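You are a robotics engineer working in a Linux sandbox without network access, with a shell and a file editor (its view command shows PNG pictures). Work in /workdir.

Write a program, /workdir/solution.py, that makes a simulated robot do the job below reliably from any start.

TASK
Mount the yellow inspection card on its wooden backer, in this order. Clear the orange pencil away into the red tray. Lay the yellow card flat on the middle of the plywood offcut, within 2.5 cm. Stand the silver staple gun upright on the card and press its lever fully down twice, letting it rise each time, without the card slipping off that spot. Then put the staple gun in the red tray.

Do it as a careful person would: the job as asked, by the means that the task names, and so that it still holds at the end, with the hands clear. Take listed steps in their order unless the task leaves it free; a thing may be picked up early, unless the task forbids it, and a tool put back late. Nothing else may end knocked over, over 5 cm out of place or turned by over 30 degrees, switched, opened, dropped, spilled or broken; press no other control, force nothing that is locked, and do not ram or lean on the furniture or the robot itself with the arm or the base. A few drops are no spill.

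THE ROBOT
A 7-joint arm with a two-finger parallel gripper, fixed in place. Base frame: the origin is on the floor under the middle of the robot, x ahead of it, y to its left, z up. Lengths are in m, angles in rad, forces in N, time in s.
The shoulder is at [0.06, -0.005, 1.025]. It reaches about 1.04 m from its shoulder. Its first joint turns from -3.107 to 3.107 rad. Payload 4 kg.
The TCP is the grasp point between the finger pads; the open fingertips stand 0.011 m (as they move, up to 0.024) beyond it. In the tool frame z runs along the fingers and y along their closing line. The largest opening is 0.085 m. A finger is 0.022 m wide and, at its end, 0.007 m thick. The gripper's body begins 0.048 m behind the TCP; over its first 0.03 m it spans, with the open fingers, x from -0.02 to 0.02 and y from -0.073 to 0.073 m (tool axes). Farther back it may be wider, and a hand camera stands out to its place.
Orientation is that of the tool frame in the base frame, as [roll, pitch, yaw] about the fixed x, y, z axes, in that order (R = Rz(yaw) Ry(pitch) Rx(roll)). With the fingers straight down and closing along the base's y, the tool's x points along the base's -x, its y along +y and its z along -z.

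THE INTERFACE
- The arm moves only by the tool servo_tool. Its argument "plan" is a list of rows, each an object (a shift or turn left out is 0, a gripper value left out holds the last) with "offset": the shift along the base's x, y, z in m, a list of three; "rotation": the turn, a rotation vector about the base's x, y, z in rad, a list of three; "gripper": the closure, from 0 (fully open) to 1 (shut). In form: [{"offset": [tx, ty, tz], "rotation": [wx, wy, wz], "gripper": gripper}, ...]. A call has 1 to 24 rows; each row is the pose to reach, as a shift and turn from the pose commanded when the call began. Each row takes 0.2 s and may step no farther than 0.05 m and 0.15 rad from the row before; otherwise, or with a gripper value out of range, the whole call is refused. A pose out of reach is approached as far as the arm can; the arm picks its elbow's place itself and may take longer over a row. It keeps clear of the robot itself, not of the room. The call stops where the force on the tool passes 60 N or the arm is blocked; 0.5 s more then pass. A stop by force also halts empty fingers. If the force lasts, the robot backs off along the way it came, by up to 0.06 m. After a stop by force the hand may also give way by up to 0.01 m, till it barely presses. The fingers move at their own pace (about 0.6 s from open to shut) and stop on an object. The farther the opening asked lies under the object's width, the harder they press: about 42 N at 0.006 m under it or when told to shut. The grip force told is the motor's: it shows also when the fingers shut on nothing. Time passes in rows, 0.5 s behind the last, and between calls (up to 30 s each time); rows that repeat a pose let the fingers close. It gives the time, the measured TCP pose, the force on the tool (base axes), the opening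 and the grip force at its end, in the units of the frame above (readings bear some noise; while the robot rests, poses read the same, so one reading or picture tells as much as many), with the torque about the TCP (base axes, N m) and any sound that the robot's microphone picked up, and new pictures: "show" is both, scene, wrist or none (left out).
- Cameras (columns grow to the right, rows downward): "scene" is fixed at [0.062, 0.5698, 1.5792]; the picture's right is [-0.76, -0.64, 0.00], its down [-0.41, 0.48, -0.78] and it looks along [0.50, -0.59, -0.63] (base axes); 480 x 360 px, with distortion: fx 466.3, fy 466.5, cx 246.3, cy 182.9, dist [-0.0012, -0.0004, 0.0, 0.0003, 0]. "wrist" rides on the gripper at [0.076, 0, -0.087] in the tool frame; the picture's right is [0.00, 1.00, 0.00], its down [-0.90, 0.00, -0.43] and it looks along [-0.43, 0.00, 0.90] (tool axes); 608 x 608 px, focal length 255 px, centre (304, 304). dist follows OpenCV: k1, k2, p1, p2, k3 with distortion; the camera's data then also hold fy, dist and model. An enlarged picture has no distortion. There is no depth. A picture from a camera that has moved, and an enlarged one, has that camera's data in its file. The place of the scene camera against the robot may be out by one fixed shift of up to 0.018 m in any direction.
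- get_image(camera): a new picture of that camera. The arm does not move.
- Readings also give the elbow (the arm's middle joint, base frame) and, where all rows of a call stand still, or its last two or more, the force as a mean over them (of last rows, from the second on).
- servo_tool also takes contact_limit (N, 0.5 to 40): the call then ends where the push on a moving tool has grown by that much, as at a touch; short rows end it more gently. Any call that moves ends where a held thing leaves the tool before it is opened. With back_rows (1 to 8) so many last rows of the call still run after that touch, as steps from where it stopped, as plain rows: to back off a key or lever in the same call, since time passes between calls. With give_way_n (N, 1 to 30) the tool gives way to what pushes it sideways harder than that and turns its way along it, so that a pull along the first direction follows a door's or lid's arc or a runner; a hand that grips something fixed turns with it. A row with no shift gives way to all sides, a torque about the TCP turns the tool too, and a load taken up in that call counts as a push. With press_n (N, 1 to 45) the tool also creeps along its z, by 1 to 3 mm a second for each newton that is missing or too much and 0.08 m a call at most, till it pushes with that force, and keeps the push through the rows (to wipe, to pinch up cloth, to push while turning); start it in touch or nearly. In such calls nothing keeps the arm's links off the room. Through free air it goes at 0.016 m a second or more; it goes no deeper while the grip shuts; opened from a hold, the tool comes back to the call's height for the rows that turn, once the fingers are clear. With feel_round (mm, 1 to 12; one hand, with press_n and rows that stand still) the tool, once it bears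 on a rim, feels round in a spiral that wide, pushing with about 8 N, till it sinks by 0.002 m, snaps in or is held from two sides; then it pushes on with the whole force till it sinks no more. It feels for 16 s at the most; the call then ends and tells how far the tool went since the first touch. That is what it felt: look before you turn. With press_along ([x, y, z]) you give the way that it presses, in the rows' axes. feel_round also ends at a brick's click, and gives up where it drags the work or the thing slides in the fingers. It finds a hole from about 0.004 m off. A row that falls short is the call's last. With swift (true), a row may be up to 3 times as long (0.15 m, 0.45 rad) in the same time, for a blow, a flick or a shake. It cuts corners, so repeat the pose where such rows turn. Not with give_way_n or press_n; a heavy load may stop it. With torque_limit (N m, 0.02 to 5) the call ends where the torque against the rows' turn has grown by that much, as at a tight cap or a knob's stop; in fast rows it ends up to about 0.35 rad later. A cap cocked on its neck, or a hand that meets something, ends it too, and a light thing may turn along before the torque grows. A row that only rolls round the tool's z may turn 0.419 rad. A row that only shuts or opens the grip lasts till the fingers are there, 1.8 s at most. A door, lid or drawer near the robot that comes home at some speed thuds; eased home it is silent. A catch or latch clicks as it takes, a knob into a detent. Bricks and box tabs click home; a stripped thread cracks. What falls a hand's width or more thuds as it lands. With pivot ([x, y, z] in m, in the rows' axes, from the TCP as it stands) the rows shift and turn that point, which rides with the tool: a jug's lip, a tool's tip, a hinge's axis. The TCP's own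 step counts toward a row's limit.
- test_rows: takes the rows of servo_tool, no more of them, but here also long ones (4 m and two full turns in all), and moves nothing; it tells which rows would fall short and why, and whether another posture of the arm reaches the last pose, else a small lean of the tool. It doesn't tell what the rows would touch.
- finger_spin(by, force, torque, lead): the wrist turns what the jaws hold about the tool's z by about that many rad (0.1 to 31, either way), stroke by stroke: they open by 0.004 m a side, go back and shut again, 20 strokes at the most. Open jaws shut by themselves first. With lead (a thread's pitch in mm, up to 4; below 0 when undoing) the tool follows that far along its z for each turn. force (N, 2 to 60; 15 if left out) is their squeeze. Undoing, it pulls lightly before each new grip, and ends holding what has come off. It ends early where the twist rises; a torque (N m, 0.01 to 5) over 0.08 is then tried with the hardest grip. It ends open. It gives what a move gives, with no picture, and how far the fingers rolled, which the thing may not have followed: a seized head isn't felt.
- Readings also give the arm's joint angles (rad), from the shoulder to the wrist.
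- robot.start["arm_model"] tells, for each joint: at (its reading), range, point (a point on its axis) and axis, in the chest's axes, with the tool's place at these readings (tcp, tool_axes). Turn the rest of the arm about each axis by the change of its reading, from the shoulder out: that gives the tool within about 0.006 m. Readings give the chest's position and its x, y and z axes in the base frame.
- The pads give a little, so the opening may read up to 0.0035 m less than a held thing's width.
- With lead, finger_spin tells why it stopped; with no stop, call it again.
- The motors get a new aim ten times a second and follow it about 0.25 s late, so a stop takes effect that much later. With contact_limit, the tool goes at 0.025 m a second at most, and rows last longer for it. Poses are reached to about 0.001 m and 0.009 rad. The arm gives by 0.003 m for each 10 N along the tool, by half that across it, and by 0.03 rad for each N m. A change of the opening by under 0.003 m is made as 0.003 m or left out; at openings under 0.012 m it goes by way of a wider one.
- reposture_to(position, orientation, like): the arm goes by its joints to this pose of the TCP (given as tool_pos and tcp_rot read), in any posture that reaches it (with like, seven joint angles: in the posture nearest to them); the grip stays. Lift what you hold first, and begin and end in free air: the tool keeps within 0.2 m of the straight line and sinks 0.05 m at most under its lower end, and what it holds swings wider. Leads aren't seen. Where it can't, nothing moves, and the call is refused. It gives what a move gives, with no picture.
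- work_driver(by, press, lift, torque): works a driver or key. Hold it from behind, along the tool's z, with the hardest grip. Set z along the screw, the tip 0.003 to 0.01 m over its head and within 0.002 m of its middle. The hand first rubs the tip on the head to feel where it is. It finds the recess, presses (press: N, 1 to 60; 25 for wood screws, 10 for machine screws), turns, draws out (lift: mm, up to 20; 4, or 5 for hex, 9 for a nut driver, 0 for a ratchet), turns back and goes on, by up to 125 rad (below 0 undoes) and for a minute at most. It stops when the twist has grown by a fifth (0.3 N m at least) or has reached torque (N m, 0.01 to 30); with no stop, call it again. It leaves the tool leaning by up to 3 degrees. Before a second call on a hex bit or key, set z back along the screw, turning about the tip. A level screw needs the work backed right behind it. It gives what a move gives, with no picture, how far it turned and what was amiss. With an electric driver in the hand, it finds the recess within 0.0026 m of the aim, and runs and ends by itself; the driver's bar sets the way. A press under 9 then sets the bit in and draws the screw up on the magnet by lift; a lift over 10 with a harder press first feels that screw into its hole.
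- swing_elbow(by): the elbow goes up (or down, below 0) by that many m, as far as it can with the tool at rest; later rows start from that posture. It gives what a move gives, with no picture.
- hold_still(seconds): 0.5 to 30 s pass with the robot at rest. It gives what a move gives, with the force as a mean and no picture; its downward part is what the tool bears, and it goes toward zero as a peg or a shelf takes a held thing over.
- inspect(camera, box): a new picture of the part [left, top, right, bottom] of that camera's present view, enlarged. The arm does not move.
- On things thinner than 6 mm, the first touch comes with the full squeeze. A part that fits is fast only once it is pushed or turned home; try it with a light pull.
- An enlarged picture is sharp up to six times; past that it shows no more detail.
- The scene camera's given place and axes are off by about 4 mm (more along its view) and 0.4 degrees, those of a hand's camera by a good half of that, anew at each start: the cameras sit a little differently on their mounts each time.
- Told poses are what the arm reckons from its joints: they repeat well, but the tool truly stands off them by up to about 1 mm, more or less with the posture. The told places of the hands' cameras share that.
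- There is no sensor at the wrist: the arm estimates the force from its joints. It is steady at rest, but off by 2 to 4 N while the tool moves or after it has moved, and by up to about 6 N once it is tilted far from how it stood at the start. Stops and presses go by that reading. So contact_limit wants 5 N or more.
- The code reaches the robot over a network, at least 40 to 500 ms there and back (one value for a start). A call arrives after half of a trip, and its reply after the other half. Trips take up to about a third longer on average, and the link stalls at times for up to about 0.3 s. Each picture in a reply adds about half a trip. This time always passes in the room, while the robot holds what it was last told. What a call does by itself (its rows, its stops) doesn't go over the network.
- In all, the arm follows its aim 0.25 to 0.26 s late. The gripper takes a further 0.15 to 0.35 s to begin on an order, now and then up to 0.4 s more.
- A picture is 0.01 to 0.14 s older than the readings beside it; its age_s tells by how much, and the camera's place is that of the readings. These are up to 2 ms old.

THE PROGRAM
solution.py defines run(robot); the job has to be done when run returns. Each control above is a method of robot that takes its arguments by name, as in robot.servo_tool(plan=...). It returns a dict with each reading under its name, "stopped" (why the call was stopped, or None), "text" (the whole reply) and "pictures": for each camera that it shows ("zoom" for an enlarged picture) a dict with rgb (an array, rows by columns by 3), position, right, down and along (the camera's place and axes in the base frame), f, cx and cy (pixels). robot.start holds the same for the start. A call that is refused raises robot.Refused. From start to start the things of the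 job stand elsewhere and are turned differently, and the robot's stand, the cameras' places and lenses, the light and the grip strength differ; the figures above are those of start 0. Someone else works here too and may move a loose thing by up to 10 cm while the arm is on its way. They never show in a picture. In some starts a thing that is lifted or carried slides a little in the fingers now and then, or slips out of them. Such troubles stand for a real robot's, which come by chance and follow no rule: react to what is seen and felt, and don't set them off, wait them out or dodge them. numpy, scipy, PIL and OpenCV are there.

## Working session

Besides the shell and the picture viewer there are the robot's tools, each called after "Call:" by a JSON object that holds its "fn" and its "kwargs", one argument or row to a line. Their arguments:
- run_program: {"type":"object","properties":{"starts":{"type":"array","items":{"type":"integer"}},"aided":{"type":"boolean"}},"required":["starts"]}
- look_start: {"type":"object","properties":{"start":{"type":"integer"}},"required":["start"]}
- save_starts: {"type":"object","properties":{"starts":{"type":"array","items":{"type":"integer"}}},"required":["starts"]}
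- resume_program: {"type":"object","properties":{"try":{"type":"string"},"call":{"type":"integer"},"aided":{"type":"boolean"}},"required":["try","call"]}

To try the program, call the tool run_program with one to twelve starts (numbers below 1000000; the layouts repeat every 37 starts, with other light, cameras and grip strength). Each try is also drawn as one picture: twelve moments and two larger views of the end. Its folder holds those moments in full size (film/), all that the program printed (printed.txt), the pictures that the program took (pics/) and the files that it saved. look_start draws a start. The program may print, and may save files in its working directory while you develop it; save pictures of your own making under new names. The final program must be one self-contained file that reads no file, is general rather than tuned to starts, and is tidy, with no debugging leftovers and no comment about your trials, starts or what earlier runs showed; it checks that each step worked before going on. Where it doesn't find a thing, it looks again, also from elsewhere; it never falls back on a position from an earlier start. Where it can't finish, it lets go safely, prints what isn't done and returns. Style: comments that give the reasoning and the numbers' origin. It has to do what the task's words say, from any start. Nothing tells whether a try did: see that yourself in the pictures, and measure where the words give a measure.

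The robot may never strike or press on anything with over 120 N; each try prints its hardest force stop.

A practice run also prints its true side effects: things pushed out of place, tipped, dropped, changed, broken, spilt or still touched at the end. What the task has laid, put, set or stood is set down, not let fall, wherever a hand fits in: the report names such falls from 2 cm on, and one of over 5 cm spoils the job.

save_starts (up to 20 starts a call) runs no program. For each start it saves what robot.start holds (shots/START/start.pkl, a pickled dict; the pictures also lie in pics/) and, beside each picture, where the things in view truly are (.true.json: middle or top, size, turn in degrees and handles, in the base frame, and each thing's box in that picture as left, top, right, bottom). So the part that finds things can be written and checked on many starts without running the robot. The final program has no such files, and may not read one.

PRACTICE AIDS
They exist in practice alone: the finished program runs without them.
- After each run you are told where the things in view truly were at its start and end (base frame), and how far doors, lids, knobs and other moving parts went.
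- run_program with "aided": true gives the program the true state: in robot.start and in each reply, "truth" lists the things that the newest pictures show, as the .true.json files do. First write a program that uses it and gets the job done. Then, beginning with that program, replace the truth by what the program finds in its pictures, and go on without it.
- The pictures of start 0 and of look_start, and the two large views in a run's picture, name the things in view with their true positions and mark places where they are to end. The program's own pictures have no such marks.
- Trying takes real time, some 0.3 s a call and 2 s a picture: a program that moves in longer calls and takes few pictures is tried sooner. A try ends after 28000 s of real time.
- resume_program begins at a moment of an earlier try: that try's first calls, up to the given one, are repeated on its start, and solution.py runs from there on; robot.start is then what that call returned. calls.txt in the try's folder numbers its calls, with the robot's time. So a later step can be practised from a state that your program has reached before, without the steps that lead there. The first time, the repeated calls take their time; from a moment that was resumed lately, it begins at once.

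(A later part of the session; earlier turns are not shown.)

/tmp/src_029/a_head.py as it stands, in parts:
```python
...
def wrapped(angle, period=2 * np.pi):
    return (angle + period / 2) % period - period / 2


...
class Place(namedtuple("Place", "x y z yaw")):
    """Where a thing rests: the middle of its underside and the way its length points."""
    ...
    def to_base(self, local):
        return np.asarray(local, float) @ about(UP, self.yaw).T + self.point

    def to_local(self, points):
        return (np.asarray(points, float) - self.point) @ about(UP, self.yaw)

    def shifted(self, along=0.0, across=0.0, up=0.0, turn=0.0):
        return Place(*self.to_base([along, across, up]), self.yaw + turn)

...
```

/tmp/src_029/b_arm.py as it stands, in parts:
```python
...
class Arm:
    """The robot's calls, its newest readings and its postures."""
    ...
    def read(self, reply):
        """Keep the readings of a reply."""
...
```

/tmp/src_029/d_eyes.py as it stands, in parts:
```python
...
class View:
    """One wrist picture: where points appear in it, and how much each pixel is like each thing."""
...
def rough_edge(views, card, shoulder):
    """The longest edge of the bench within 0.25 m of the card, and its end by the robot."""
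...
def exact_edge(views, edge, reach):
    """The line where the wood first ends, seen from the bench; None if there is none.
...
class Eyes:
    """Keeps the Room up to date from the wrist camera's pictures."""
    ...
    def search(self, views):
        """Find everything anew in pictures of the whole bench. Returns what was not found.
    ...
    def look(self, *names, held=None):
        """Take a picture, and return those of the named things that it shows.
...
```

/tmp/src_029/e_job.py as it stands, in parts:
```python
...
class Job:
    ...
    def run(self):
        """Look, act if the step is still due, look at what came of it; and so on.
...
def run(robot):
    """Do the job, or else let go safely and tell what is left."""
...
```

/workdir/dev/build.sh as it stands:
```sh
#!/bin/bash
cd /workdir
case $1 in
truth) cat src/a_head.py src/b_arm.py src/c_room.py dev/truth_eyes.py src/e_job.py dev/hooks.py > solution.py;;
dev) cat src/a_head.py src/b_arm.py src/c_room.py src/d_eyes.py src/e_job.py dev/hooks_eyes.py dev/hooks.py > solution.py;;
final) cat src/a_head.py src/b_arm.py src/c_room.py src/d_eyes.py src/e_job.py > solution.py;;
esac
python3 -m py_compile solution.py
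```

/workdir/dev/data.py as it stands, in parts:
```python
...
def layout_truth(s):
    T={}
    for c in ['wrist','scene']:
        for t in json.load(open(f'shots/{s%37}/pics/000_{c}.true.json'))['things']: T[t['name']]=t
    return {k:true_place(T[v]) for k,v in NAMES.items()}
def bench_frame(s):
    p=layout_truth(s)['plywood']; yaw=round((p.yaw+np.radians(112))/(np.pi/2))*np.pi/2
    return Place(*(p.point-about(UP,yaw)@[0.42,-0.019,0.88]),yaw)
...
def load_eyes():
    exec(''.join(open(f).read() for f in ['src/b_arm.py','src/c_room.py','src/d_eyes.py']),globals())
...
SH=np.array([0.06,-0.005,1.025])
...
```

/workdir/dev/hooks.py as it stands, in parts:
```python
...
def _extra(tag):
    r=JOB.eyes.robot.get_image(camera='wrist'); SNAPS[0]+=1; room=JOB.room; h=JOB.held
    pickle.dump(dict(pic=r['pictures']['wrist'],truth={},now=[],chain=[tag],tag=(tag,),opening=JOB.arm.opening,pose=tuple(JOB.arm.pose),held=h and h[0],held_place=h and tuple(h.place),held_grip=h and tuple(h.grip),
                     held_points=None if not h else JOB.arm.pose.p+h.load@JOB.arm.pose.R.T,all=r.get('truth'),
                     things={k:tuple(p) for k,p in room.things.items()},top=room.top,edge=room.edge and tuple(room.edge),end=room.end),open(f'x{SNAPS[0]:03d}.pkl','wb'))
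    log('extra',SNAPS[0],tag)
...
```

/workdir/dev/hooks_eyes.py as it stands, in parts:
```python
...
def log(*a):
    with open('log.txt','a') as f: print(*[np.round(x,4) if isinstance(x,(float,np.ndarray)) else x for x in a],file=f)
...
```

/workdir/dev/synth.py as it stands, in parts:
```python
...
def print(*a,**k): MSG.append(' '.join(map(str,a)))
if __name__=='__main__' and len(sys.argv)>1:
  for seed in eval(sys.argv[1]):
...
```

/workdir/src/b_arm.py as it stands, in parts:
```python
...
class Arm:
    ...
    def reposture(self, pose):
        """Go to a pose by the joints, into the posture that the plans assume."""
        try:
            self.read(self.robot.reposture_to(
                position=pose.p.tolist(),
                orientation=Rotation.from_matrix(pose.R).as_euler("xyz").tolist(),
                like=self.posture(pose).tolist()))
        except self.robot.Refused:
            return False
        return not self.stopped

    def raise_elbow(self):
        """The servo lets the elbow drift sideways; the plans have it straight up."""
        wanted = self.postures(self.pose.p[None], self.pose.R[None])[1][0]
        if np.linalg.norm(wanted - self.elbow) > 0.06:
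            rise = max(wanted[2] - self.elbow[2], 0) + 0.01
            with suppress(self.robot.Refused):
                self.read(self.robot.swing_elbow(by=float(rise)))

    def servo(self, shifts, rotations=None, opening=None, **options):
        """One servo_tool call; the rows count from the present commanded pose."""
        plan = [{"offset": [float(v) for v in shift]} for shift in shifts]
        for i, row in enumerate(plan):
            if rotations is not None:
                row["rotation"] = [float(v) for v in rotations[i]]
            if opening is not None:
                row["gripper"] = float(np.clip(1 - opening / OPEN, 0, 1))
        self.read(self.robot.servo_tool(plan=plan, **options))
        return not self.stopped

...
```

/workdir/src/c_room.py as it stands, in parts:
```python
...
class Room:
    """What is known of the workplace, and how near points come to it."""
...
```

```bash
cd /workdir && python3 - <<'E'
import glob,json
from PIL import Image, ImageDraw
r='032_start5028'
ns=['027','070','073','083','091','096']
M=Image.new('RGB',(608*3,608*2))
for i,n in enumerate(ns):
    im=Image.open(f'runs/{r}/pics/{n}_wrist.png').convert('RGB')
    ImageDraw.Draw(im).text((4,4),n,fill=(0,255,255))
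    M.paste(im,(608*(i%3),608*(i//3)))
    print(n,json.load(open(f'runs/{r}/pics/{n}_wrist.json')))
M.save('/tmp/m.png')
E
ls runs/032_start5028/film; sed -n 1,60p dev/data.py
```

```text
027 {'position': [0.4214, 0.111, 1.1173], 'right': [0.9999, 0.009, 0.0046], 'down': [0.0061, -0.9022, 0.4314], 'along': [0.008, -0.4313, -0.9021], 'f': 255.1, 'cx': 304.0, 'cy': 304.0, 'age_s': 0.051}
070 {'position': [0.6689, -0.1021, 1.1799], 'right': [0.3445, -0.9388, 0.0007], 'down': [-0.8834, -0.3239, 0.3387], 'along': [-0.3178, -0.1172, -0.9409], 'f': 255.1, 'cx': 304.0, 'cy': 304.0, 'age_s': 0.047}
073 {'position': [0.7449, -0.0971, 1.0845], 'right': [-0.1433, -0.9897, 0.0013], 'down': [-0.8926, 0.1298, 0.4318], 'along': [-0.4276, 0.0608, -0.902], 'f': 255.1, 'cx': 304.0, 'cy': 304.0, 'age_s': 0.022}
083 {'position': [0.7448, -0.0982, 0.994], 'right': [-0.1447, -0.9895, 0.0008], 'down': [-0.8928, 0.1309, 0.4312], 'along': [-0.4267, 0.0617, -0.9023], 'f': 255.1, 'cx': 304.0, 'cy': 304.0, 'age_s': 0.051}
091 {'position': [0.67, -0.1466, 1.1802], 'right': [-0.2348, -0.972, -0.0066], 'down': [-0.9168, 0.2191, 0.3341], 'along': [-0.3233, 0.0845, -0.9425], 'f': 255.1, 'cx': 304.0, 'cy': 304.0, 'age_s': 0.051}
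096 {'position': [0.3858, -0.2203, 1.3863], 'right': [-0.5662, -0.8242, 0.0032], 'down': [-0.8228, 0.5651, -0.0597], 'along': [0.0473, -0.0365, -0.9982], 'f': 255.1, 'cx': 304.0, 'cy': 304.0, 'age_s': 0.051}
00_0s.png
01_24s.png
02_46s.png
03_72s.png
04_94s.png
05_113s.png
06_141s.png
07_172s.png
08_211s.png
09_267s.png
10_315s.png
11_368s.png
import sys,json,pickle,glob,time,numpy as np
exec(''.join(open(f).read() for f in ['src/a_head.py']))
NAMES={'pencil':'carpenter pencil','card':'inspection placard','plywood':'plywood offcut','tray':'punch list tray','gun':'staple gun'}
def true_place(t):
    c=t.get('centre',t.get('top')); z=t['foot_top_z'][0] if 'foot_top_z' in t else c[2]-0.004
    return Place(c[0],c[1],z,np.radians(t['yaw']))
def layout_truth(s):
    T={}
    for c in ['wrist','scene']:
        for t in json.load(open(f'shots/{s%37}/pics/000_{c}.true.json'))['things']: T[t['name']]=t
    return {k:true_place(T[v]) for k,v in NAMES.items()}
def bench_frame(s):
    p=layout_truth(s)['plywood']; yaw=round((p.yaw+np.radians(112))/(np.pi/2))*np.pi/2
    return Place(*(p.point-about(UP,yaw)@[0.42,-0.019,0.88]),yaw)
def proj(pic,P):
    d=np.asarray(P)-pic['position']; z=d@pic['along']
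    return np.c_[pic['cx']+pic['f']*(d@pic['right'])/z,pic['cy']+pic['f']*(d@pic['down'])/z]
def startpics():
    for s in range(37): yield s,pickle.load(open(f'shots/{s}/start.pkl','rb'))['pictures']['wrist'],layout_truth(s)
def runpics(pat='runs/0*_start*'):
    for r in sorted(glob.glob(pat)):
        for f in sorted(glob.glob(r+'/v0*.pkl')):
            d=pickle.load(open(f,'rb'))
            if 'chain' in d: yield int(r.split('start')[1]),f,d

def load_eyes():
    exec(''.join(open(f).read() for f in ['src/b_arm.py','src/c_room.py','src/d_eyes.py']),globals())
def seen_place(k,p):
    return p.shifted(-0.0122) if k=='pencil' else p
def held_points(d):
    if not d.get('held') and d['opening']>0.08: return None
    k=d.get('held') or ('pencil' if d['opening']<0.02 else 'gun')
    if k not in d['truth']: return None
    p,R=d['pose']; t=d['truth'][k]; pl=true_place(t)
    if k=='gun': return pl.to_base(grid([-0.09,0.09],[-0.015,0.015],[0,0.11]))
    return pl.to_base(outline(PENCIL))
def err(k,a,b):
    l=b.to_local(a.point); per=2*np.pi if k=='gun' else np.pi
    return np.r_[l*1000,np.degrees(wrapped(a.yaw-b.yaw,per))]
SH=np.array([0.06,-0.005,1.025])
def surveys(pat='runs/0*_start*'):
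    for r in sorted(glob.glob(pat)):
        ds=[pickle.load(open(f,'rb')) for f in sorted(glob.glob(r+'/v00[1-7].pkl'))]
        ds=[d for d in ds if 'survey' in d.get('chain',())]
        if ds: yield int(r.split('start')[1]),r,ds
def show_hull(room,s):
    corner,cell,field=room.clutter; o=bench_frame(s)
    xs,ys,zs=np.arange(0.25,1.15,0.0025),np.arange(0.45,-0.25,-0.0025),np.arange(0.89,1.25,0.01)
    P=o.to_base(grid(ys,xs,zs)[:,[1,0,2]]); d=ndimage.map_coordinates(field,((P-corner)/cell).T,order=0,cval=1).reshape(len(ys),len(xs),-1)
    h=((d<0.001)*(zs-0.88)).max(-1); im=cv2.applyColorMap((h/0.36*255).astype(np.uint8),cv2.COLORMAP_TURBO); im[h==0]=230
    px=lambda p:np.int32(np.c_[(p[:,0]-0.25)/0.0025,(0.45-p[:,1])/0.0025])
    for k,pl in room.things.items():
        sz=dict(pencil=PENCIL,card=CARD,plywood=PLYWOOD,tray=TRAY,gun=GUN)[k]
        cv2.polylines(im,[cv2.convexHull(px(o.to_local(pl.to_base(outline(sz)))))],True,(0,0,0),1)
    for x,y,a in ((0.748,0.07,80),(0.852,-0.012,110)):
        cv2.polylines(im,[px(Place(x,y,0,np.radians(a)).to_base([[-.062,-.035,0],[.09,-.035,0],[.09,0,0],[.17,0,0],[.09,0,0],[.09,.035,0],[-.062,.035,0]]))],True,(255,0,255),1)
    cv2.putText(im,str(s),(3,15),0,0.5,(0,0,0),1); im[-1]=0; im[:,-1]=0
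    return im
def montage(ims,cols,out='view/a.png'):
    ims=list(ims)
```

View /tmp/m.png

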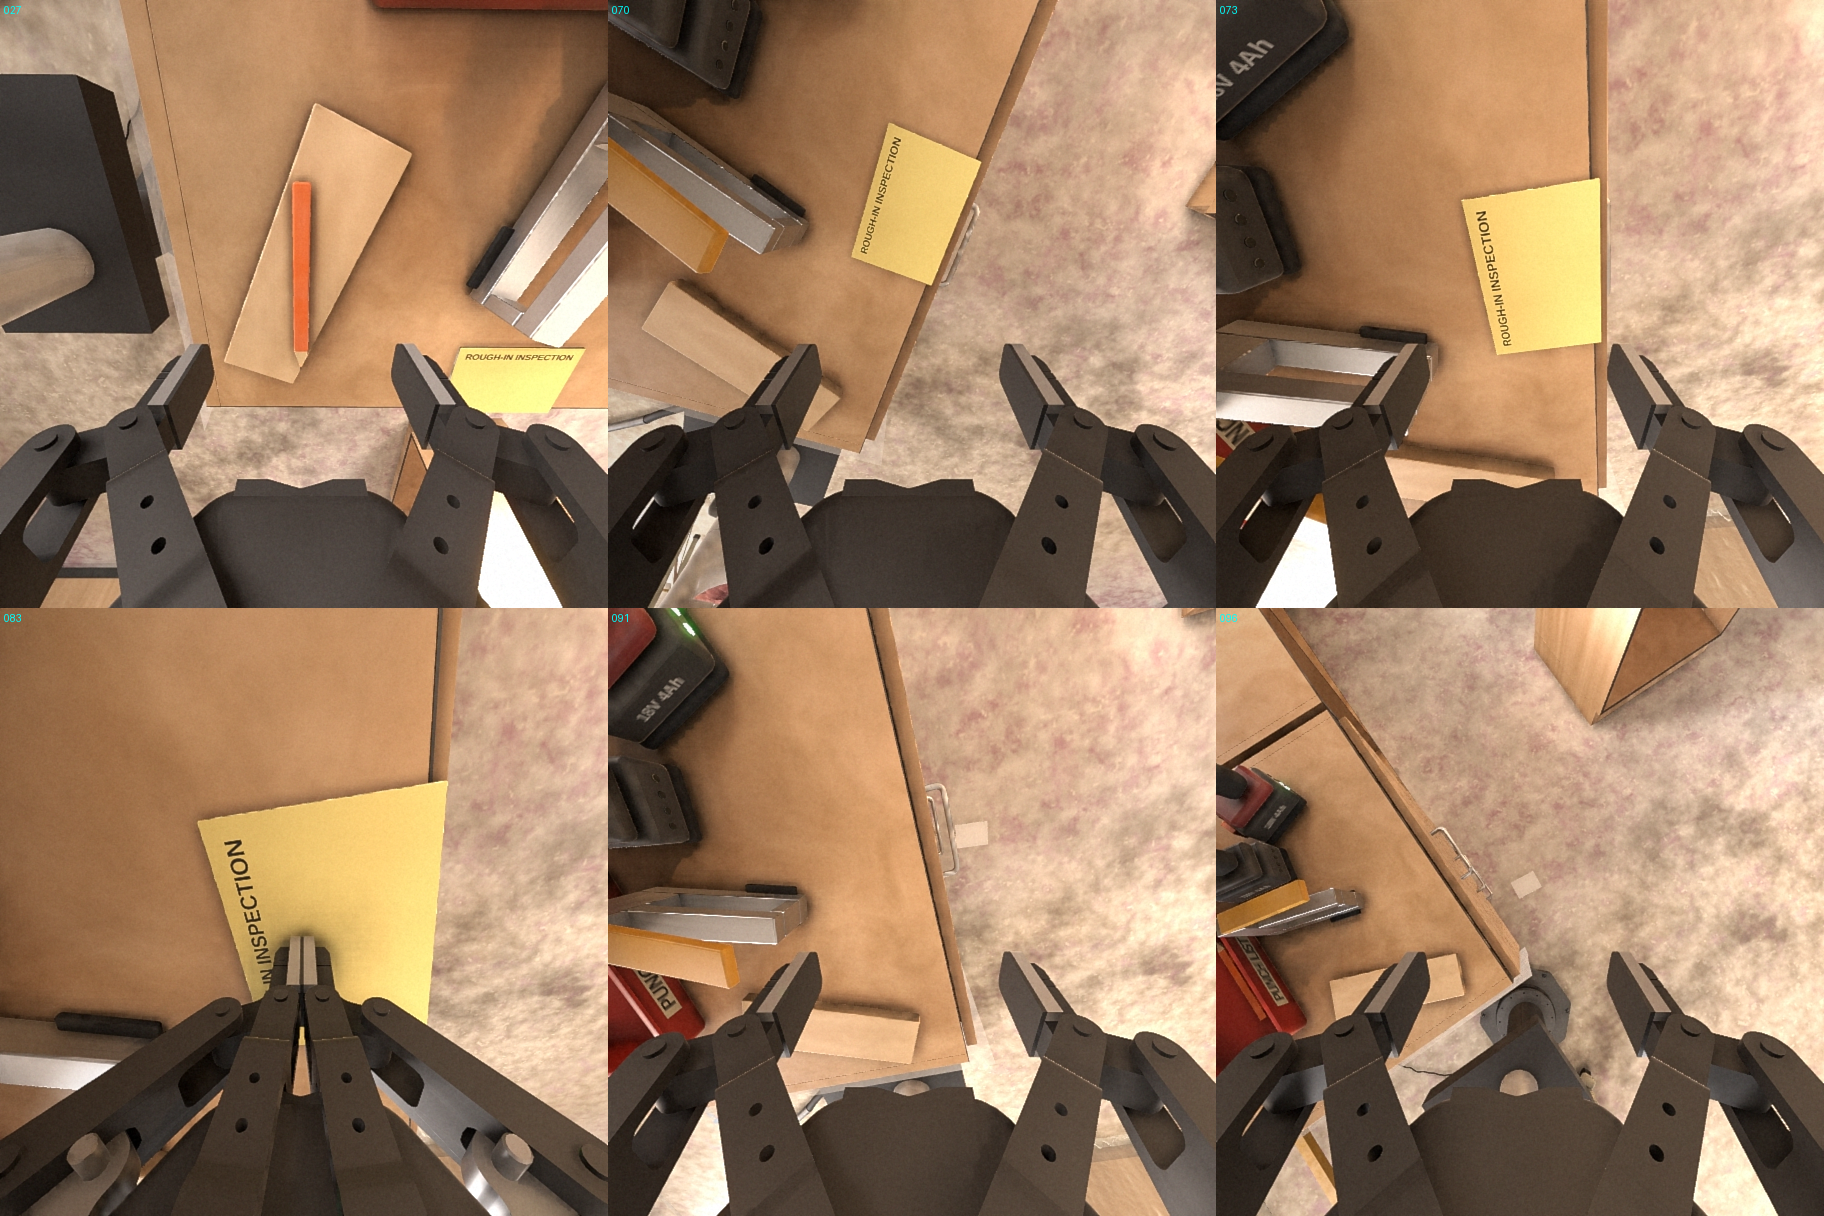

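```bash
cd /workdir && sed -n 60,120p dev/data.py; cat > dev/replay_png.py <<'E'
import sys
exec(open('dev/data.py').read()); load_eyes()
from PIL import Image
def pics(run):
    out=[]
    for f in sorted(glob.glob(f'runs/{run}/pics/*_wrist.png'))[1:]:
        d=json.load(open(f[:-4]+'.json')); d['rgb']=np.array(Image.open(f).convert('RGB')); d['n']=f.split('/')[-1][:3]; out.append(d)
    return out
def edge_err(edge,s,x=None):
    o=bench_frame(s); c=layout_truth(s)['card']; l=o.to_local(c.point); p=o.to_base([l[0],-0.2,0.88])
    return -edge.to_local(p)[0]*1000, np.degrees(wrapped(edge.yaw-o.yaw+np.pi/2))
E
python3 - <<'E'
exec(open('dev/replay_png.py').read())
s=5028; P=pics('032_start5028')
room=Room(); eyes=Eyes(None,room,SH)
print(eyes.search([View(p) for p in P[:3]]), room.top, room.edge, edge_err(room.edge,s))
for p in P[3:15]:
    if p['n'] in('070','073','083'):
        v=View(p,None if p['n']!='083' else np.array([[0.667,-0.09,0.883]]))
        eyes.snap=lambda held=None:v
        e=room.edge
        print(p['n'],eyes.look('card',held=None if p['n']!='083' else 1),room.things['card'],e is room.edge,edge_err(room.edge,s))
E
```

```text
    ims=list(ims)
    while len(ims)%cols: ims.append(ims[0]*0)
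    cv2.imwrite(out,np.vstack([np.hstack(ims[i:i+cols]) for i in range(0,len(ims),cols)]))
def allpics():
    """(label, start, picture, true places, held)"""
    for s in list(range(37))+list(range(1000,1060)):
        yield f's{s}',s,pickle.load(open(f'shots/{s}/start.pkl','rb'))['pictures']['wrist'],layout_truth(s),None
    for s,f,d in runpics():
        if f.startswith('runs/00[1-6]') or f.startswith('runs/006'): continue
        T=layout_truth(s); T.update({k:true_place(t) for k,t in d['truth'].items()})
        yield f[5:].replace('start',''),s,d['pic'],T,held_points(d)
def draw_fit(v,k,place,reach=0.004,im=None):
    im=np.ascontiguousarray(v.rgb.astype(np.uint8)[...,::-1]) if im is None else im
    pts,n,found,ins=v.edges(k,place,reach); px=v.project(place.to_base(pts))
    for p,q,i in zip(px,found,ins):
        cv2.circle(im,tuple(np.int32(np.round(p))),1,(255,0,0) if i else (255,0,255),-1)
        if np.isfinite(q).all(): cv2.circle(im,tuple(np.int32(np.round(q))),1,(0,255,0),-1)
    return im
def replay(r,upto):
    """Room and Clutter as they were after snap number upto of a dev run."""
    D=[pickle.load(open(f'{r}/v{i:03d}.pkl','rb')) for i in range(1,upto+2)]
    room=Room()
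    def state(d): room.top,room.edge,room.end=d['top'],Place(*d['edge']),d['end']; room.things.clear(); room.things.update({k:Place(*p) for k,p in d['things'].items()})
    state(D[3]); c=Clutter(room,SH)
    for i,d in enumerate(D[:-1]):
        if i>=3: state(D[i+1]); room.things.update({k:Place(*p) for k,p in d['things'].items() if k not in room.things})
        if d['held_points'] is None and d['opening']>0.08: c.see_through(View(d['pic']))
    room.clutter=c.distances(); return room,c,D
[] 0.881201372637918 Place(x=np.float64(0.6691026395139416), y=np.float64(-0.16628522351554276), z=np.float64(0.881201372637918), yaw=np.float64(4.699188980384689)) (np.float64(16.256050731880013), np.float64(-0.7563042895727561))
070 {'card'} Place(x=np.float64(0.6690966151957859), y=np.float64(-0.10286496072567769), z=np.float64(0.881201372637918), yaw=np.float64(0.0019089129522298744)) True (np.float64(16.256050731880013), np.float64(-0.7563042895727561))
073 {'card'} Place(x=np.float64(0.6691462119989093), y=np.float64(-0.10350091098511129), z=np.float64(0.881201372637918), yaw=np.float64(0.0018935894738716765)) True (np.float64(16.256050731880013), np.float64(-0.7563042895727561))
083 {'card'} Place(x=np.float64(0.6700425997070045), y=np.float64(-0.10357444770642223), z=np.float64(0.881201372637918), yaw=np.float64(0.003483338865822011)) True (np.float64(16.256050731880013), np.float64(-0.7563042895727561))
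```

```bash
cd /workdir && nproc && cat > dev/edge_stats.py <<'E'
exec(open('dev/replay_png.py').read())
import os
from multiprocessing import Pool
def one(run):
    s=int(run.split('start')[1]); P=pics(run); o=bench_frame(s); c=layout_truth(s)['card']
    l=o.to_local(c.point); true=Place(*o.to_base([l[0],-0.2,0.88]),o.yaw-np.pi/2)
    out=[]
    if len(P)<10: return out
    room=Room(); eyes=Eyes(None,room,SH)
    V=[View(p) for p in P[:3]]
    middle=np.r_[SH[:2]+[0.5,0],0.88]
    try:
        edge,end=rough_edge(V,c,SH); e=exact_edge(V,edge,0.03)
        out.append((run,'survey',edge_err(edge,s),e and edge_err(e,s)))
    except Exception as ex: out.append((run,'exc',str(ex),None))
    for p in P[3:]:
        pos=true.to_local(p['position'])
        if -0.16<pos[0]<0.2 and abs(pos[1])<0.13 and pos[2]<0.34:
            v=View(p)
            r=[exact_edge([v],true.shifted(d),0.03) for d in (0,0.016)]
            out.append((run,p['n'],pos,[x and edge_err(x,s) for x in r]))
    return out
if __name__=='__main__':
    runs=[r[5:] for r in sorted(glob.glob('runs/0*_start*')) if int(r[5:8])>=17]
    with Pool(4) as pool: R=sum(pool.map(one,runs),[])
    pickle.dump(R,open('/tmp/edge_stats.pkl','wb'))
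E
export OMP_NUM_THREADS=1; time python3 dev/edge_stats.py; python3 - <<'E'
import pickle,numpy as np
R=pickle.load(open('/tmp/edge_stats.pkl','rb'))
S=[r for r in R if r[1]=='survey']
print(len(S),'rough',np.percentile([r[2][0] for r in S],[0,5,50,95,100]).round(1),'exact',np.percentile([r[3][0] for r in S if r[3]],[0,5,50,95,100]).round(1),'none',sum(r[3] is None for r in S))
for r in S:
    if r[3] is None or abs(r[3][0])>6: print(r[0],np.round(r[2],1),r[3] and np.round(r[3],1))
C=[r for r in R if r[1] not in('survey','exc')]
for lo,hi in((-.16,-.09),(-.09,-.06),(-.06,-.035),(-.035,-.01),(-.01,.2)):
  for zl,zh in((0,.15),(.15,.25),(.25,.4)):
    X=[r for r in C if lo<=r[2][0]<hi and zl<=r[2][2]<zh]
    if X:
        print((lo,hi),(zl,zh),len(X),end=' ')
        for k in(0,1):
            e=[r[3][k][0] for r in X if r[3][k]]
            print('| none',len(X)-len(e),np.percentile(e,[0,5,50,95,100]).round(1) if e else '',end=' ')
        print()
E
```

```text
2
141 rough [-22.5  -4.    5.   16.   52. ] exact [-5. -3. -0.  3. 23.] none 1
020_start233 [-22.5   8. ] None
024_start303 [42.  0.] [12.  0.]
030_start5002 [52.  0.] [23.  0.]
032_start5028 [46.  0.] [20.   0.1]
(-0.16, -0.09) (0, 0.15) 6 | none 6  | none 6  
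(-0.16, -0.09) (0.15, 0.25) 24 | none 5 [-3. -3.  2.  2.  2.] | none 2 [-3. -3.  2.  2.  5.] 
(-0.16, -0.09) (0.25, 0.4) 23 | none 0 [-5.  -3.9  0.   2.9  3. ] | none 0 [-5.  -3.9  0.   2.9  3. ] 
(-0.09, -0.06) (0, 0.15) 16 | none 16  | none 12 [-8.  -7.5 -2.   2.7  3. ] 
(-0.09, -0.06) (0.15, 0.25) 25 | none 11 [-5.  -4.3 -2.   2.   2. ] | none 7 [-6.  -5.1 -2.   2.   2. ] 
(-0.09, -0.06) (0.25, 0.4) 70 | none 3 [-5. -3. -1.  2.  3.] | none 2 [-5. -3. -1.  2.  3.] 
(-0.06, -0.035) (0, 0.15) 53 | none 50 [-3.  -2.9 -2.   0.7  1. ] | none 50 [-3.  -2.9 -2.   0.7  1. ] 
(-0.06, -0.035) (0.15, 0.25) 86 | none 14 [-4.  -3.4 -1.   2.   5. ] | none 12 [-4.  -3.3 -1.   2.   5. ] 
(-0.06, -0.035) (0.25, 0.4) 136 | none 1 [-4. -3. -1.  3.  4.] | none 1 [-4. -3. -1.  3.  4.] 
(-0.035, -0.01) (0, 0.15) 5 | none 4 [-3. -3. -3. -3. -3.] | none 4 [-3. -3. -3. -3. -3.] 
(-0.035, -0.01) (0.15, 0.25) 9 | none 1 [-1.  -0.6  1.   2.3  3. ] | none 1 [-1.  -0.6  1.   2.3  3. ] 
(-0.035, -0.01) (0.25, 0.4) 292 | none 0 [-4.  -3.   0.   2.4  5. ] | none 0 [-4.  -3.   0.   2.4  5. ] 
(-0.01, 0.2) (0, 0.15) 67 | none 54 [-3.  -2.4  1.   2.4  3. ] | none 51 [-3.  -3.   0.5  9.  27. ] 
(-0.01, 0.2) (0.15, 0.25) 42 | none 1 [-4. -3.  0.  3.  6.] | none 1 [-4. -3.  0.  3.  5.] 
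(-0.01, 0.2) (0.25, 0.4) 74 | none 4 [-5. -3.  2.  6.  7.] | none 3 [-5.  -3.   2.   5.5  7. ] 
real	2m37.242s
user	4m45.756s
sys	0m17.892s
```

```bash
cd /workdir && for r in 032_start5031 032_start5024; do cat runs/$r/calls.txt | awk '{printf "%s %s %s | ", $1,$2,$4} NR%12==0{print ""}' | sed 's/servo_tool/S/g; s/get_image/IMG/g; s/swing_elbow/EL/g; s/reposture_to/REP/g'; echo; ls runs/$r/pics/*wrist.png | xargs -n1 basename | cut -c1-3| tr '\n' ' '; echo; done
```

```text
1 7.2 REP | 2 7.3 IMG | 3 9.7 REP | 4 9.8 IMG | 5 12.2 REP | 6 12.2 IMG | 7 22.5 S | 8 25.4 S | 9 25.5 IMG | 10 29.4 S | 11 29.5 IMG | 12 34.0 S | 
13 34.0 IMG | 14 39.0 S | 15 39.0 IMG | 16 43.4 S | 17 45.6 S | 18 45.7 IMG | 19 50.6 S | 20 50.6 IMG | 21 53.9 S | 22 55.1 S | 23 58.1 S | 24 59.9 S | 
25 62.8 S | 26 64.0 S | 27 65.2 S | 28 66.0 S | 29 68.1 S | 30 69.3 S | 31 71.5 S | 32 72.9 S | 33 74.4 S | 34 75.5 EL | 35 76.8 S | 36 78.0 EL | 
37 79.3 S | 38 80.4 EL | 39 81.8 S | 40 83.1 S | 41 84.1 S | 42 84.1 IMG | 43 87.4 S | 44 88.8 S | 45 89.8 S | 46 92.8 S | 47 93.5 S | 48 96.5 S | 
49 99.5 S | 50 100.4 S | 51 101.2 S | 52 102.0 S | 53 105.0 S | 54 106.9 REP | 55 108.4 S | 56 109.9 S | 57 111.3 S | 58 112.7 S | 59 114.0 S | 60 115.4 S | 
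61 116.7 S | 62 118.1 S | 63 119.3 S | 64 120.0 S | 65 122.9 S | 66 124.1 S | 67 126.2 S | 68 128.6 S | 69 130.8 S | 70 132.8 S | 71 132.9 IMG | 72 137.4 S | 
73 139.7 S | 74 139.7 IMG | 75 144.3 S | 76 146.4 S | 77 146.5 IMG | 78 150.6 S | 79 150.7 IMG | 80 154.1 S | 81 157.1 S | 82 158.9 S | 83 161.8 S | 84 163.3 S | 
85 164.5 S | 86 165.3 S | 87 167.4 S | 88 168.6 S | 89 171.1 S | 90 172.6 S | 91 174.0 S | 92 175.4 S | 93 176.8 S | 94 178.4 S | 95 180.0 S | 96 180.9 S | 
97 181.0 IMG | 98 185.3 S | 99 186.3 S | 100 189.2 S | 101 192.4 S | 102 194.1 S | 103 194.8 S | 104 196.6 S | 105 198.2 S | 106 201.0 S | 107 203.1 S | 108 203.2 IMG | 
109 207.7 S | 110 209.8 S | 111 209.9 IMG | 112 217.8 S | 113 217.9 IMG | 114 225.3 S | 115 226.5 S | 116 229.7 S | 117 230.4 S | 118 233.4 S | 119 235.1 S | 120 236.5 S | 
121 236.6 IMG | 122 239.1 S | 123 241.5 S | 124 243.0 S | 125 244.4 S | 126 246.7 S | 127 248.8 S | 128 248.9 IMG | 129 257.3 S | 130 258.8 S | 131 258.9 IMG | 132 263.4 S | 
133 264.8 S | 134 264.9 IMG | 135 274.9 S | 136 277.2 S | 137 278.8 S | 138 281.2 S | 139 281.9 S | 140 284.1 S | 141 285.4 S | 142 287.7 S | 143 289.0 S | 144 290.4 S | 
145 291.8 S | 146 293.1 S | 147 294.7 S | 148 296.9 S | 149 298.2 S | 150 300.2 S | 151 301.1 S | 152 304.2 S | 153 306.5 S | 154 306.6 IMG | 155 310.6 S | 156 310.7 IMG | 
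157 314.0 S | 158 316.9 S | 159 317.9 S | 160 320.9 S | 161 322.4 S | 162 323.6 S | 163 324.8 S | 164 326.1 S | 165 327.7 S | 166 328.9 S | 167 331.1 S | 168 333.2 S | 
169 333.3 IMG | 170 337.8 S | 171 337.9 IMG | 172 341.8 S | 173 341.8 IMG | 174 344.7 S | 175 347.6 S | 176 349.8 S | 177 352.1 S | 178 353.5 S | 179 355.1 S | 180 356.1 EL | 
181 357.4 S | 182 358.8 S | 183 359.6 S | 184 359.6 IMG | 185 361.6 S | 186 364.8 S | 187 365.9 S | 188 368.1 S | 189 370.0 S | 190 372.2 S | 191 374.4 S | 192 374.5 IMG | 
193 379.0 S | 194 382.0 S | 195 382.0 IMG | 196 384.9 S | 197 386.8 S | 198 387.7 S | 199 390.2 S | 200 392.0 S | 201 393.0 S | 202 393.9 S | 203 394.9 S | 204 395.8 S | 
205 396.8 S | 206 397.8 S | 207 402.3 S | 208 403.3 S | 209 404.7 S | 210 407.1 S | 211 407.1 IMG | 212 409.8 S | 213 409.9 IMG | 214 412.6 S | 215 413.5 S | 216 415.9 S | 
217 417.7 S | 218 418.6 S | 219 419.6 S | 220 420.5 S | 221 421.5 S | 222 422.5 S | 223 423.4 S | 224 428.0 S | 225 428.9 S | 226 430.4 S | 227 432.8 S | 228 432.8 IMG | 
229 437.1 S | 230 438.3 EL | 231 439.7 S | 232 439.7 IMG | 233 444.3 S | 234 445.7 S | 235 445.8 IMG | 236 452.2 S | 237 454.5 S | 238 454.6 IMG | 239 459.3 S | 240 462.2 S | 
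241 464.4 S | 242 466.6 S | 243 467.9 S | 244 470.4 S | 245 471.9 S | 246 473.4 S | 247 474.9 S | 248 476.4 S | 249 478.0 S | 250 478.0 IMG | 251 481.2 S | 252 482.9 S | 
253 485.8 S | 254 489.3 S | 255 490.7 S | 256 494.0 S | 257 496.0 S | 258 498.3 S | 259 500.2 S | 260 500.3 IMG | 261 502.9 S | 262 502.9 IMG | 263 505.6 S | 264 505.6 IMG | 
265 510.1 S | 266 512.2 S | 267 512.3 IMG | 
000 003 005 007 011 014 016 019 023 025 053 089 093 096 099 120 133 137 139 148 156 160 163 186 188 202 204 207 218 227 231 248 250 266 270 273 277 290 300 303 305 308 
1 7.5 REP | 2 8.0 IMG | 3 11.2 REP | 4 11.7 IMG | 5 14.7 REP | 6 15.2 IMG | 7 26.5 S | 8 28.3 S | 9 28.8 IMG | 10 33.1 S | 11 33.6 IMG | 12 38.5 S | 
13 39.1 IMG | 14 44.3 S | 15 44.8 IMG | 16 49.8 S | 17 52.4 S | 18 52.9 IMG | 19 57.4 S | 20 57.9 IMG | 21 61.8 S | 22 63.5 S | 23 67.0 S | 24 69.2 S | 
25 72.5 S | 26 74.4 S | 27 76.1 S | 28 77.4 S | 29 79.8 S | 30 81.4 S | 31 83.5 S | 32 85.3 S | 33 87.2 S | 34 89.0 S | 35 90.5 EL | 36 92.4 S | 
37 94.2 S | 38 96.0 S | 39 96.5 IMG | 40 101.5 S | 41 102.8 S | 42 106.2 S | 43 108.0 S | 44 109.8 S | 45 111.0 S | 46 113.4 S | 47 115.5 S | 48 119.3 S | 
49 121.2 S | 50 124.0 S | 51 124.5 IMG | 52 129.8 S | 53 132.6 S | 54 133.2 IMG | 55 141.6 S | 56 144.3 S | 57 146.1 EL | 58 146.6 IMG | 59 153.4 S | 60 155.3 S | 
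61 158.7 S | 62 160.0 S | 63 163.4 S | 64 165.8 S | 65 167.6 S | 66 168.2 IMG | 67 171.6 S | 68 173.8 S | 69 175.8 S | 70 177.6 S | 71 181.1 S | 72 183.9 S | 
73 184.4 IMG | 74 196.7 S | 75 197.2 IMG | 76 203.6 S | 77 207.1 S | 78 208.4 S | 79 211.8 S | 80 213.9 S | 81 216.1 S | 82 216.6 IMG | 83 219.8 S | 84 223.3 S | 
85 225.4 S | 86 227.0 S | 87 229.1 S | 88 231.7 S | 89 232.2 IMG | 90 240.3 S | 91 242.9 S | 92 243.4 IMG | 93 248.6 S | 94 251.2 S | 95 251.8 IMG | 96 261.6 S | 
97 265.0 S | 98 266.4 EL | 99 269.8 S | 100 271.3 EL | 101 273.9 S | 102 276.7 S | 103 278.8 S | 104 281.6 S | 105 282.8 S | 106 285.4 S | 107 286.6 S | 108 289.2 S | 
109 291.8 S | 110 295.6 S | 111 299.0 S | 112 302.5 S | 113 304.9 S | 114 307.5 S | 115 308.0 IMG | 116 312.4 S | 117 312.8 IMG | 118 321.1 S | 119 322.9 S | 120 323.4 IMG | 
121 330.0 S | 122 331.8 S | 123 335.2 S | 124 336.7 S | 125 340.1 S | 126 342.1 S | 127 343.8 S | 128 344.3 IMG | 129 347.5 S | 130 351.4 S | 131 353.4 S | 132 355.1 S | 
133 358.0 S | 134 360.8 S | 135 361.5 IMG | 136 370.2 S | 137 372.8 S | 138 373.3 IMG | 139 378.4 S | 140 381.2 S | 141 381.7 IMG | 142 391.8 S | 143 393.9 EL | 144 396.5 S | 
145 398.5 S | 146 401.2 S | 147 402.4 S | 148 405.0 S | 149 406.8 S | 150 409.2 S | 151 411.2 S | 152 412.9 S | 153 414.7 S | 154 416.6 S | 155 418.4 S | 156 420.2 S | 
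157 421.8 S | 158 423.8 S | 159 426.2 S | 160 428.2 S | 161 430.8 S | 162 432.2 S | 163 435.9 S | 164 438.8 S | 165 439.3 IMG | 166 443.7 S | 167 444.2 IMG | 168 449.4 S | 
169 449.9 IMG | 170 453.5 S | 171 455.2 S | 172 458.6 S | 173 461.0 S | 174 463.8 S | 175 465.6 S | 176 467.6 S | 177 469.5 S | 178 471.2 S | 179 472.4 S | 180 472.9 IMG | 
181 475.5 S | 182 479.2 S | 183 480.8 S | 184 483.3 S | 185 485.6 S | 186 488.3 S | 187 490.7 S | 188 491.2 IMG | 189 496.1 S | 190 499.5 S | 191 500.1 IMG | 192 503.2 S | 
193 505.0 S | 194 506.4 S | 195 509.2 S | 196 511.3 S | 197 512.8 S | 198 514.2 S | 199 515.7 S | 200 517.0 S | 201 518.5 S | 202 519.8 S | 203 524.9 S | 204 526.2 S | 
205 528.1 S | 206 530.9 S | 207 531.4 IMG | 208 534.8 S | 209 535.3 IMG | 210 538.5 S | 211 539.9 S | 212 542.8 S | 213 545.0 S | 214 546.5 S | 215 547.9 S | 216 549.3 S | 
217 550.8 S | 218 552.2 S | 219 553.7 S | 220 558.7 S | 221 560.0 S | 222 562.0 S | 223 564.8 S | 224 565.3 IMG | 225 570.3 S | 226 571.9 EL | 227 572.4 IMG | 228 577.4 S | 
229 579.2 S | 230 579.8 IMG | 231 587.0 S | 232 588.7 S | 233 589.2 IMG | 234 594.7 S | 235 596.4 S | 236 599.7 S | 237 602.3 S | 238 605.2 S | 239 607.0 S | 240 609.7 S | 
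241 611.7 S | 242 613.4 S | 243 615.4 S | 244 617.9 S | 245 620.0 S | 246 621.9 S | 247 622.4 IMG | 248 627.0 S | 249 628.8 S | 250 632.0 S | 251 635.4 S | 252 636.8 S | 
253 638.7 S | 254 641.3 S | 255 644.5 S | 256 648.3 S | 257 651.5 S | 258 654.1 S | 259 654.6 IMG | 260 658.0 S | 261 658.5 IMG | 262 661.7 S | 263 662.2 IMG | 264 667.3 S | 
265 669.8 S | 266 670.3 IMG | 
000 003 005 008 012 015 018 021 025 028 054 070 074 079 089 098 101 109 118 121 125 148 150 154 163 171 174 178 204 206 209 220 229 232 250 252 268 271 274 277 292 305 307 310 313 
```

View /workdir/runs/032_start5031/film.png

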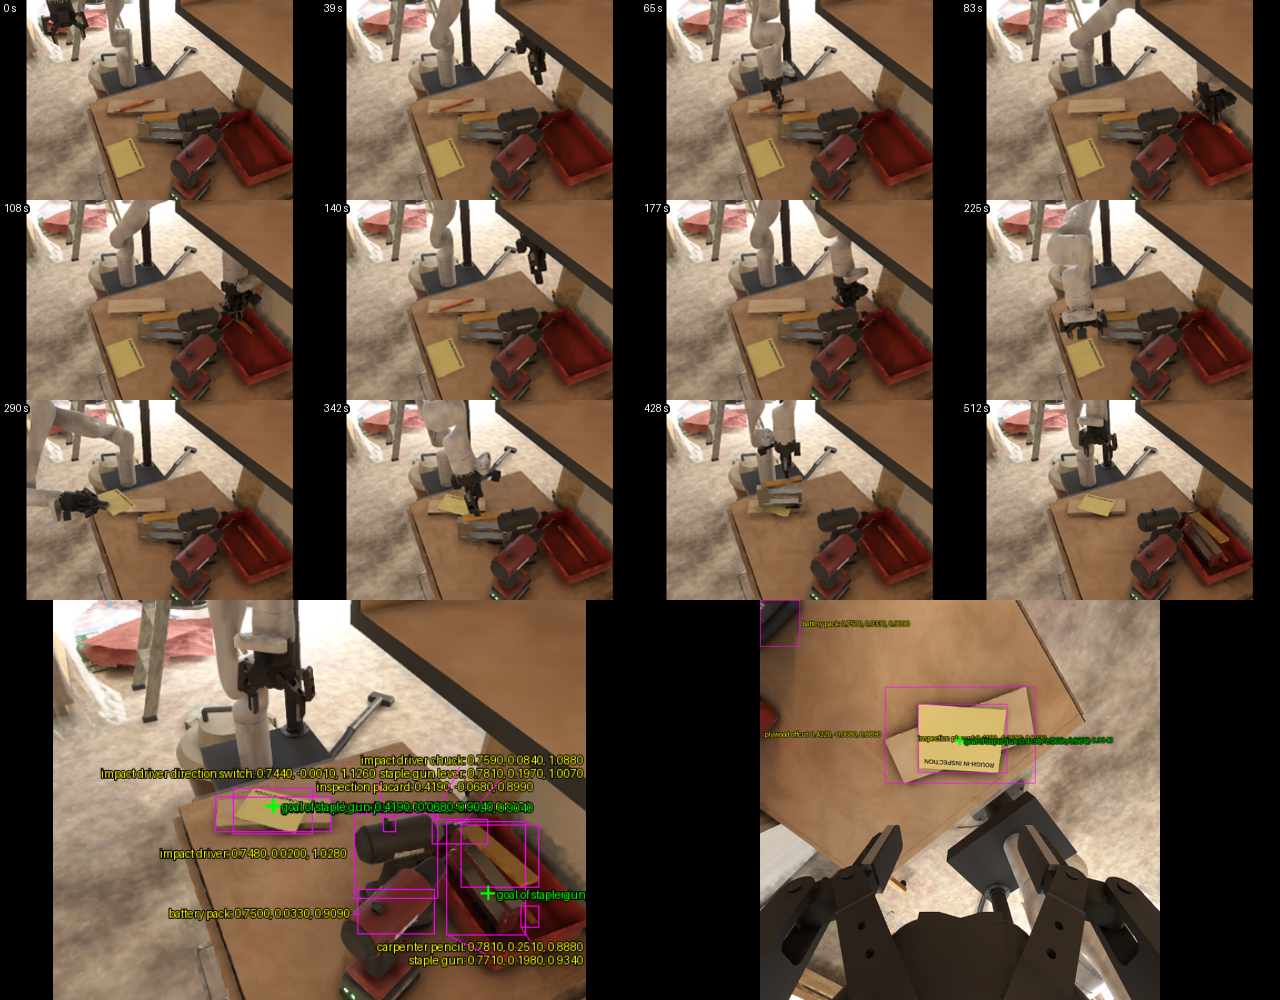

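```bash
cd /workdir && python3 - <<'E'
p='dev/hooks.py'
s=open(p).read()
s+='''
_feel=Arm.feel
def _fl(self,goal,step=0.002,springy=False):
    a=self.pose.p; r=_feel(self,goal,step,springy); log('feel',a,'->',goal.p,'got',self.pose.p,r,'F',self.force,'w',self.opening,'q',np.round(self.joints,2)); return r
Arm.feel=_fl
'''
open(p,'w').write(s)
p='dev/hooks_eyes.py'
s=open(p).read()
s+='''
_ee=exact_edge
def exact_edge(views,edge,reach):
    r=_ee(views,edge,reach); log('   edge',len(views),reach,'none' if r is None else f'shift {edge.to_local(r.point)[0]*1000:.0f} turn {np.degrees(r.yaw-edge.yaw):.1f} {np.round(r.point,4)}'); return r
'''
open(p,'w').write(s)
E
dev/build.sh dev
```

```text
(no output)
```

Call:
{"fn": "run_program", "kwargs": {
  "starts": [5031,5024],
  "aided": true
}}

```text
start 5031: the program ran to its end; ended at 401 s after 206 calls; force stops 0; side effects: none; picture: runs/033_start5031/film.png
truly, at the start (base frame, m): carpenter pencil middle [0.42, -0.081, 0.902], turned -90.0 degrees; punch list tray top [0.791, 0.217, 0.884], turned 175.0 degrees; inspection placard middle [0.635, -0.194, 0.881], turned 0.0 degrees; plywood offcut middle [0.42, -0.069, 0.889], turned -112.0 degrees; staple gun middle [0.617, -0.039, 0.93], turned -120.0 degrees; staple gun lever middle [0.622, -0.03, 1.003], turned to -0.0 degrees (shut 0.0, open 17.0)
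truly, at the end (base frame, m): carpenter pencil middle [0.813, 0.247, 0.888], turned -6.0 degrees; punch list tray top [0.789, 0.216, 0.884], turned 175.0 degrees; inspection placard middle [0.43, -0.065, 0.899], turned 46.0 degrees; plywood offcut middle [0.422, -0.069, 0.889], turned -113.0 degrees; staple gun middle [0.774, 0.2, 0.934], turned 175.0 degrees; staple gun lever middle [0.784, 0.199, 1.007], turned to -0.0 degrees (shut 0.0, open 17.0); impact driver direction switch middle [0.744, -0.001, 1.126], turned to -0.0 degrees (shut 0.0, open 50.0); impact driver middle [0.748, 0.02, 1.028], turned 80.0 degrees; impact driver chuck middle [0.759, 0.084, 1.088], turned to 0.0 degrees (shut 0.0, open 360.0); battery pack middle [0.75, 0.033, 0.909], turned 80.0 degrees
truly, parts that move: staple gun lever turns from 0 (shut) to 17 (open) degrees: -0 at the start, -0 to 17 on the way, -0 at the end; impact driver direction switch turns from 0 (shut) to 50 (open) degrees: 0 at the start, 0 to 0 on the way, -0 at the end; impact driver chuck turns from 0 (shut) to 360 (open) degrees: -0 at the start, -0 to -0 on the way, 0 at the end; impact driver trigger slides from 0 (shut) to 8 (open) mm: -0 at the start, -0 to -0 on the way, -0 at the end; cordless drill chuck turns from 0 (shut) to 360 (open) degrees: 0 at the start, 0 to 0 on the way, 0 at the end; cordless drill direction switch turns from 0 (shut) to 50 (open) degrees: -0 at the start, -0 to -0 on the way, -0 at the end; battery pack release button turns from 0 (shut) to 14 (open) degrees: -0 at the start, -0 to -0 on the way, -0 at the end; cordless drill trigger slides from 0 (shut) to 8 (open) mm: -0 at the start, -0 to -0 on the way, -0 at the end
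Done.

start 5024: the program ran to its end; ended at 575 s after 236 calls; force stops 0; side effects: none; picture: runs/033_start5024/film.png
truly, at the start (base frame, m): carpenter pencil middle [0.42, -0.031, 0.902], turned -90.0 degrees; punch list tray top [0.712, 0.278, 0.884], turned -3.0 degrees; inspection placard middle [0.82, -0.162, 0.881], turned 0.0 degrees; plywood offcut middle [0.42, -0.019, 0.889], turned -112.0 degrees; staple gun middle [0.603, -0.073, 0.93], turned -95.0 degrees; staple gun lever middle [0.604, -0.063, 1.003], turned to -0.0 degrees (shut 0.0, open 17.0)
truly, at the end (base frame, m): carpenter pencil middle [0.725, 0.246, 0.888], turned -3.0 degrees; punch list tray top [0.712, 0.278, 0.884], turned -3.0 degrees; inspection placard middle [0.422, -0.021, 0.899], turned 38.0 degrees; plywood offcut middle [0.422, -0.019, 0.889], turned -113.0 degrees; staple gun middle [0.714, 0.285, 0.934], turned 177.0 degrees; staple gun lever middle [0.724, 0.284, 1.007], turned to -0.0 degrees (shut 0.0, open 17.0); impact driver direction switch middle [0.744, 0.049, 1.126], turned to 0.0 degrees (shut 0.0, open 50.0); impact driver middle [0.748, 0.07, 1.028], turned 80.0 degrees; impact driver trigger middle [0.756, 0.116, 1.029], slid to -0.0 (shut 0.0, open 0.008); impact driver chuck middle [0.759, 0.134, 1.088], turned to -0.0 degrees (shut 0.0, open 360.0); battery pack middle [0.75, 0.083, 0.909], turned 80.0 degrees
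truly, parts that move: staple gun lever turns from 0 (shut) to 17 (open) degrees: -0 at the start, -0 to 17 on the way, -0 at the end; impact driver direction switch turns from 0 (shut) to 50 (open) degrees: 0 at the start, 0 to 0 on the way, 0 at the end; impact driver chuck turns from 0 (shut) to 360 (open) degrees: -0 at the start, -0 to -0 on the way, -0 at the end; impact driver trigger slides from 0 (shut) to 8 (open) mm: -0 at the start, -0 to -0 on the way, -0 at the end; cordless drill chuck turns from 0 (shut) to 360 (open) degrees: 0 at the start, 0 to 0 on the way, 0 at the end; cordless drill direction switch turns from 0 (shut) to 50 (open) degrees: -0 at the start, -0 to -0 on the way, -0 at the end; battery pack release button turns from 0 (shut) to 14 (open) degrees: -0 at the start, -0 to -0 on the way, -0 at the end; cordless drill trigger slides from 0 (shut) to 8 (open) mm: -0 at the start, -0 to -0 on the way, -0 at the end
Setback: the card was moved. Looking again.
Done.
```

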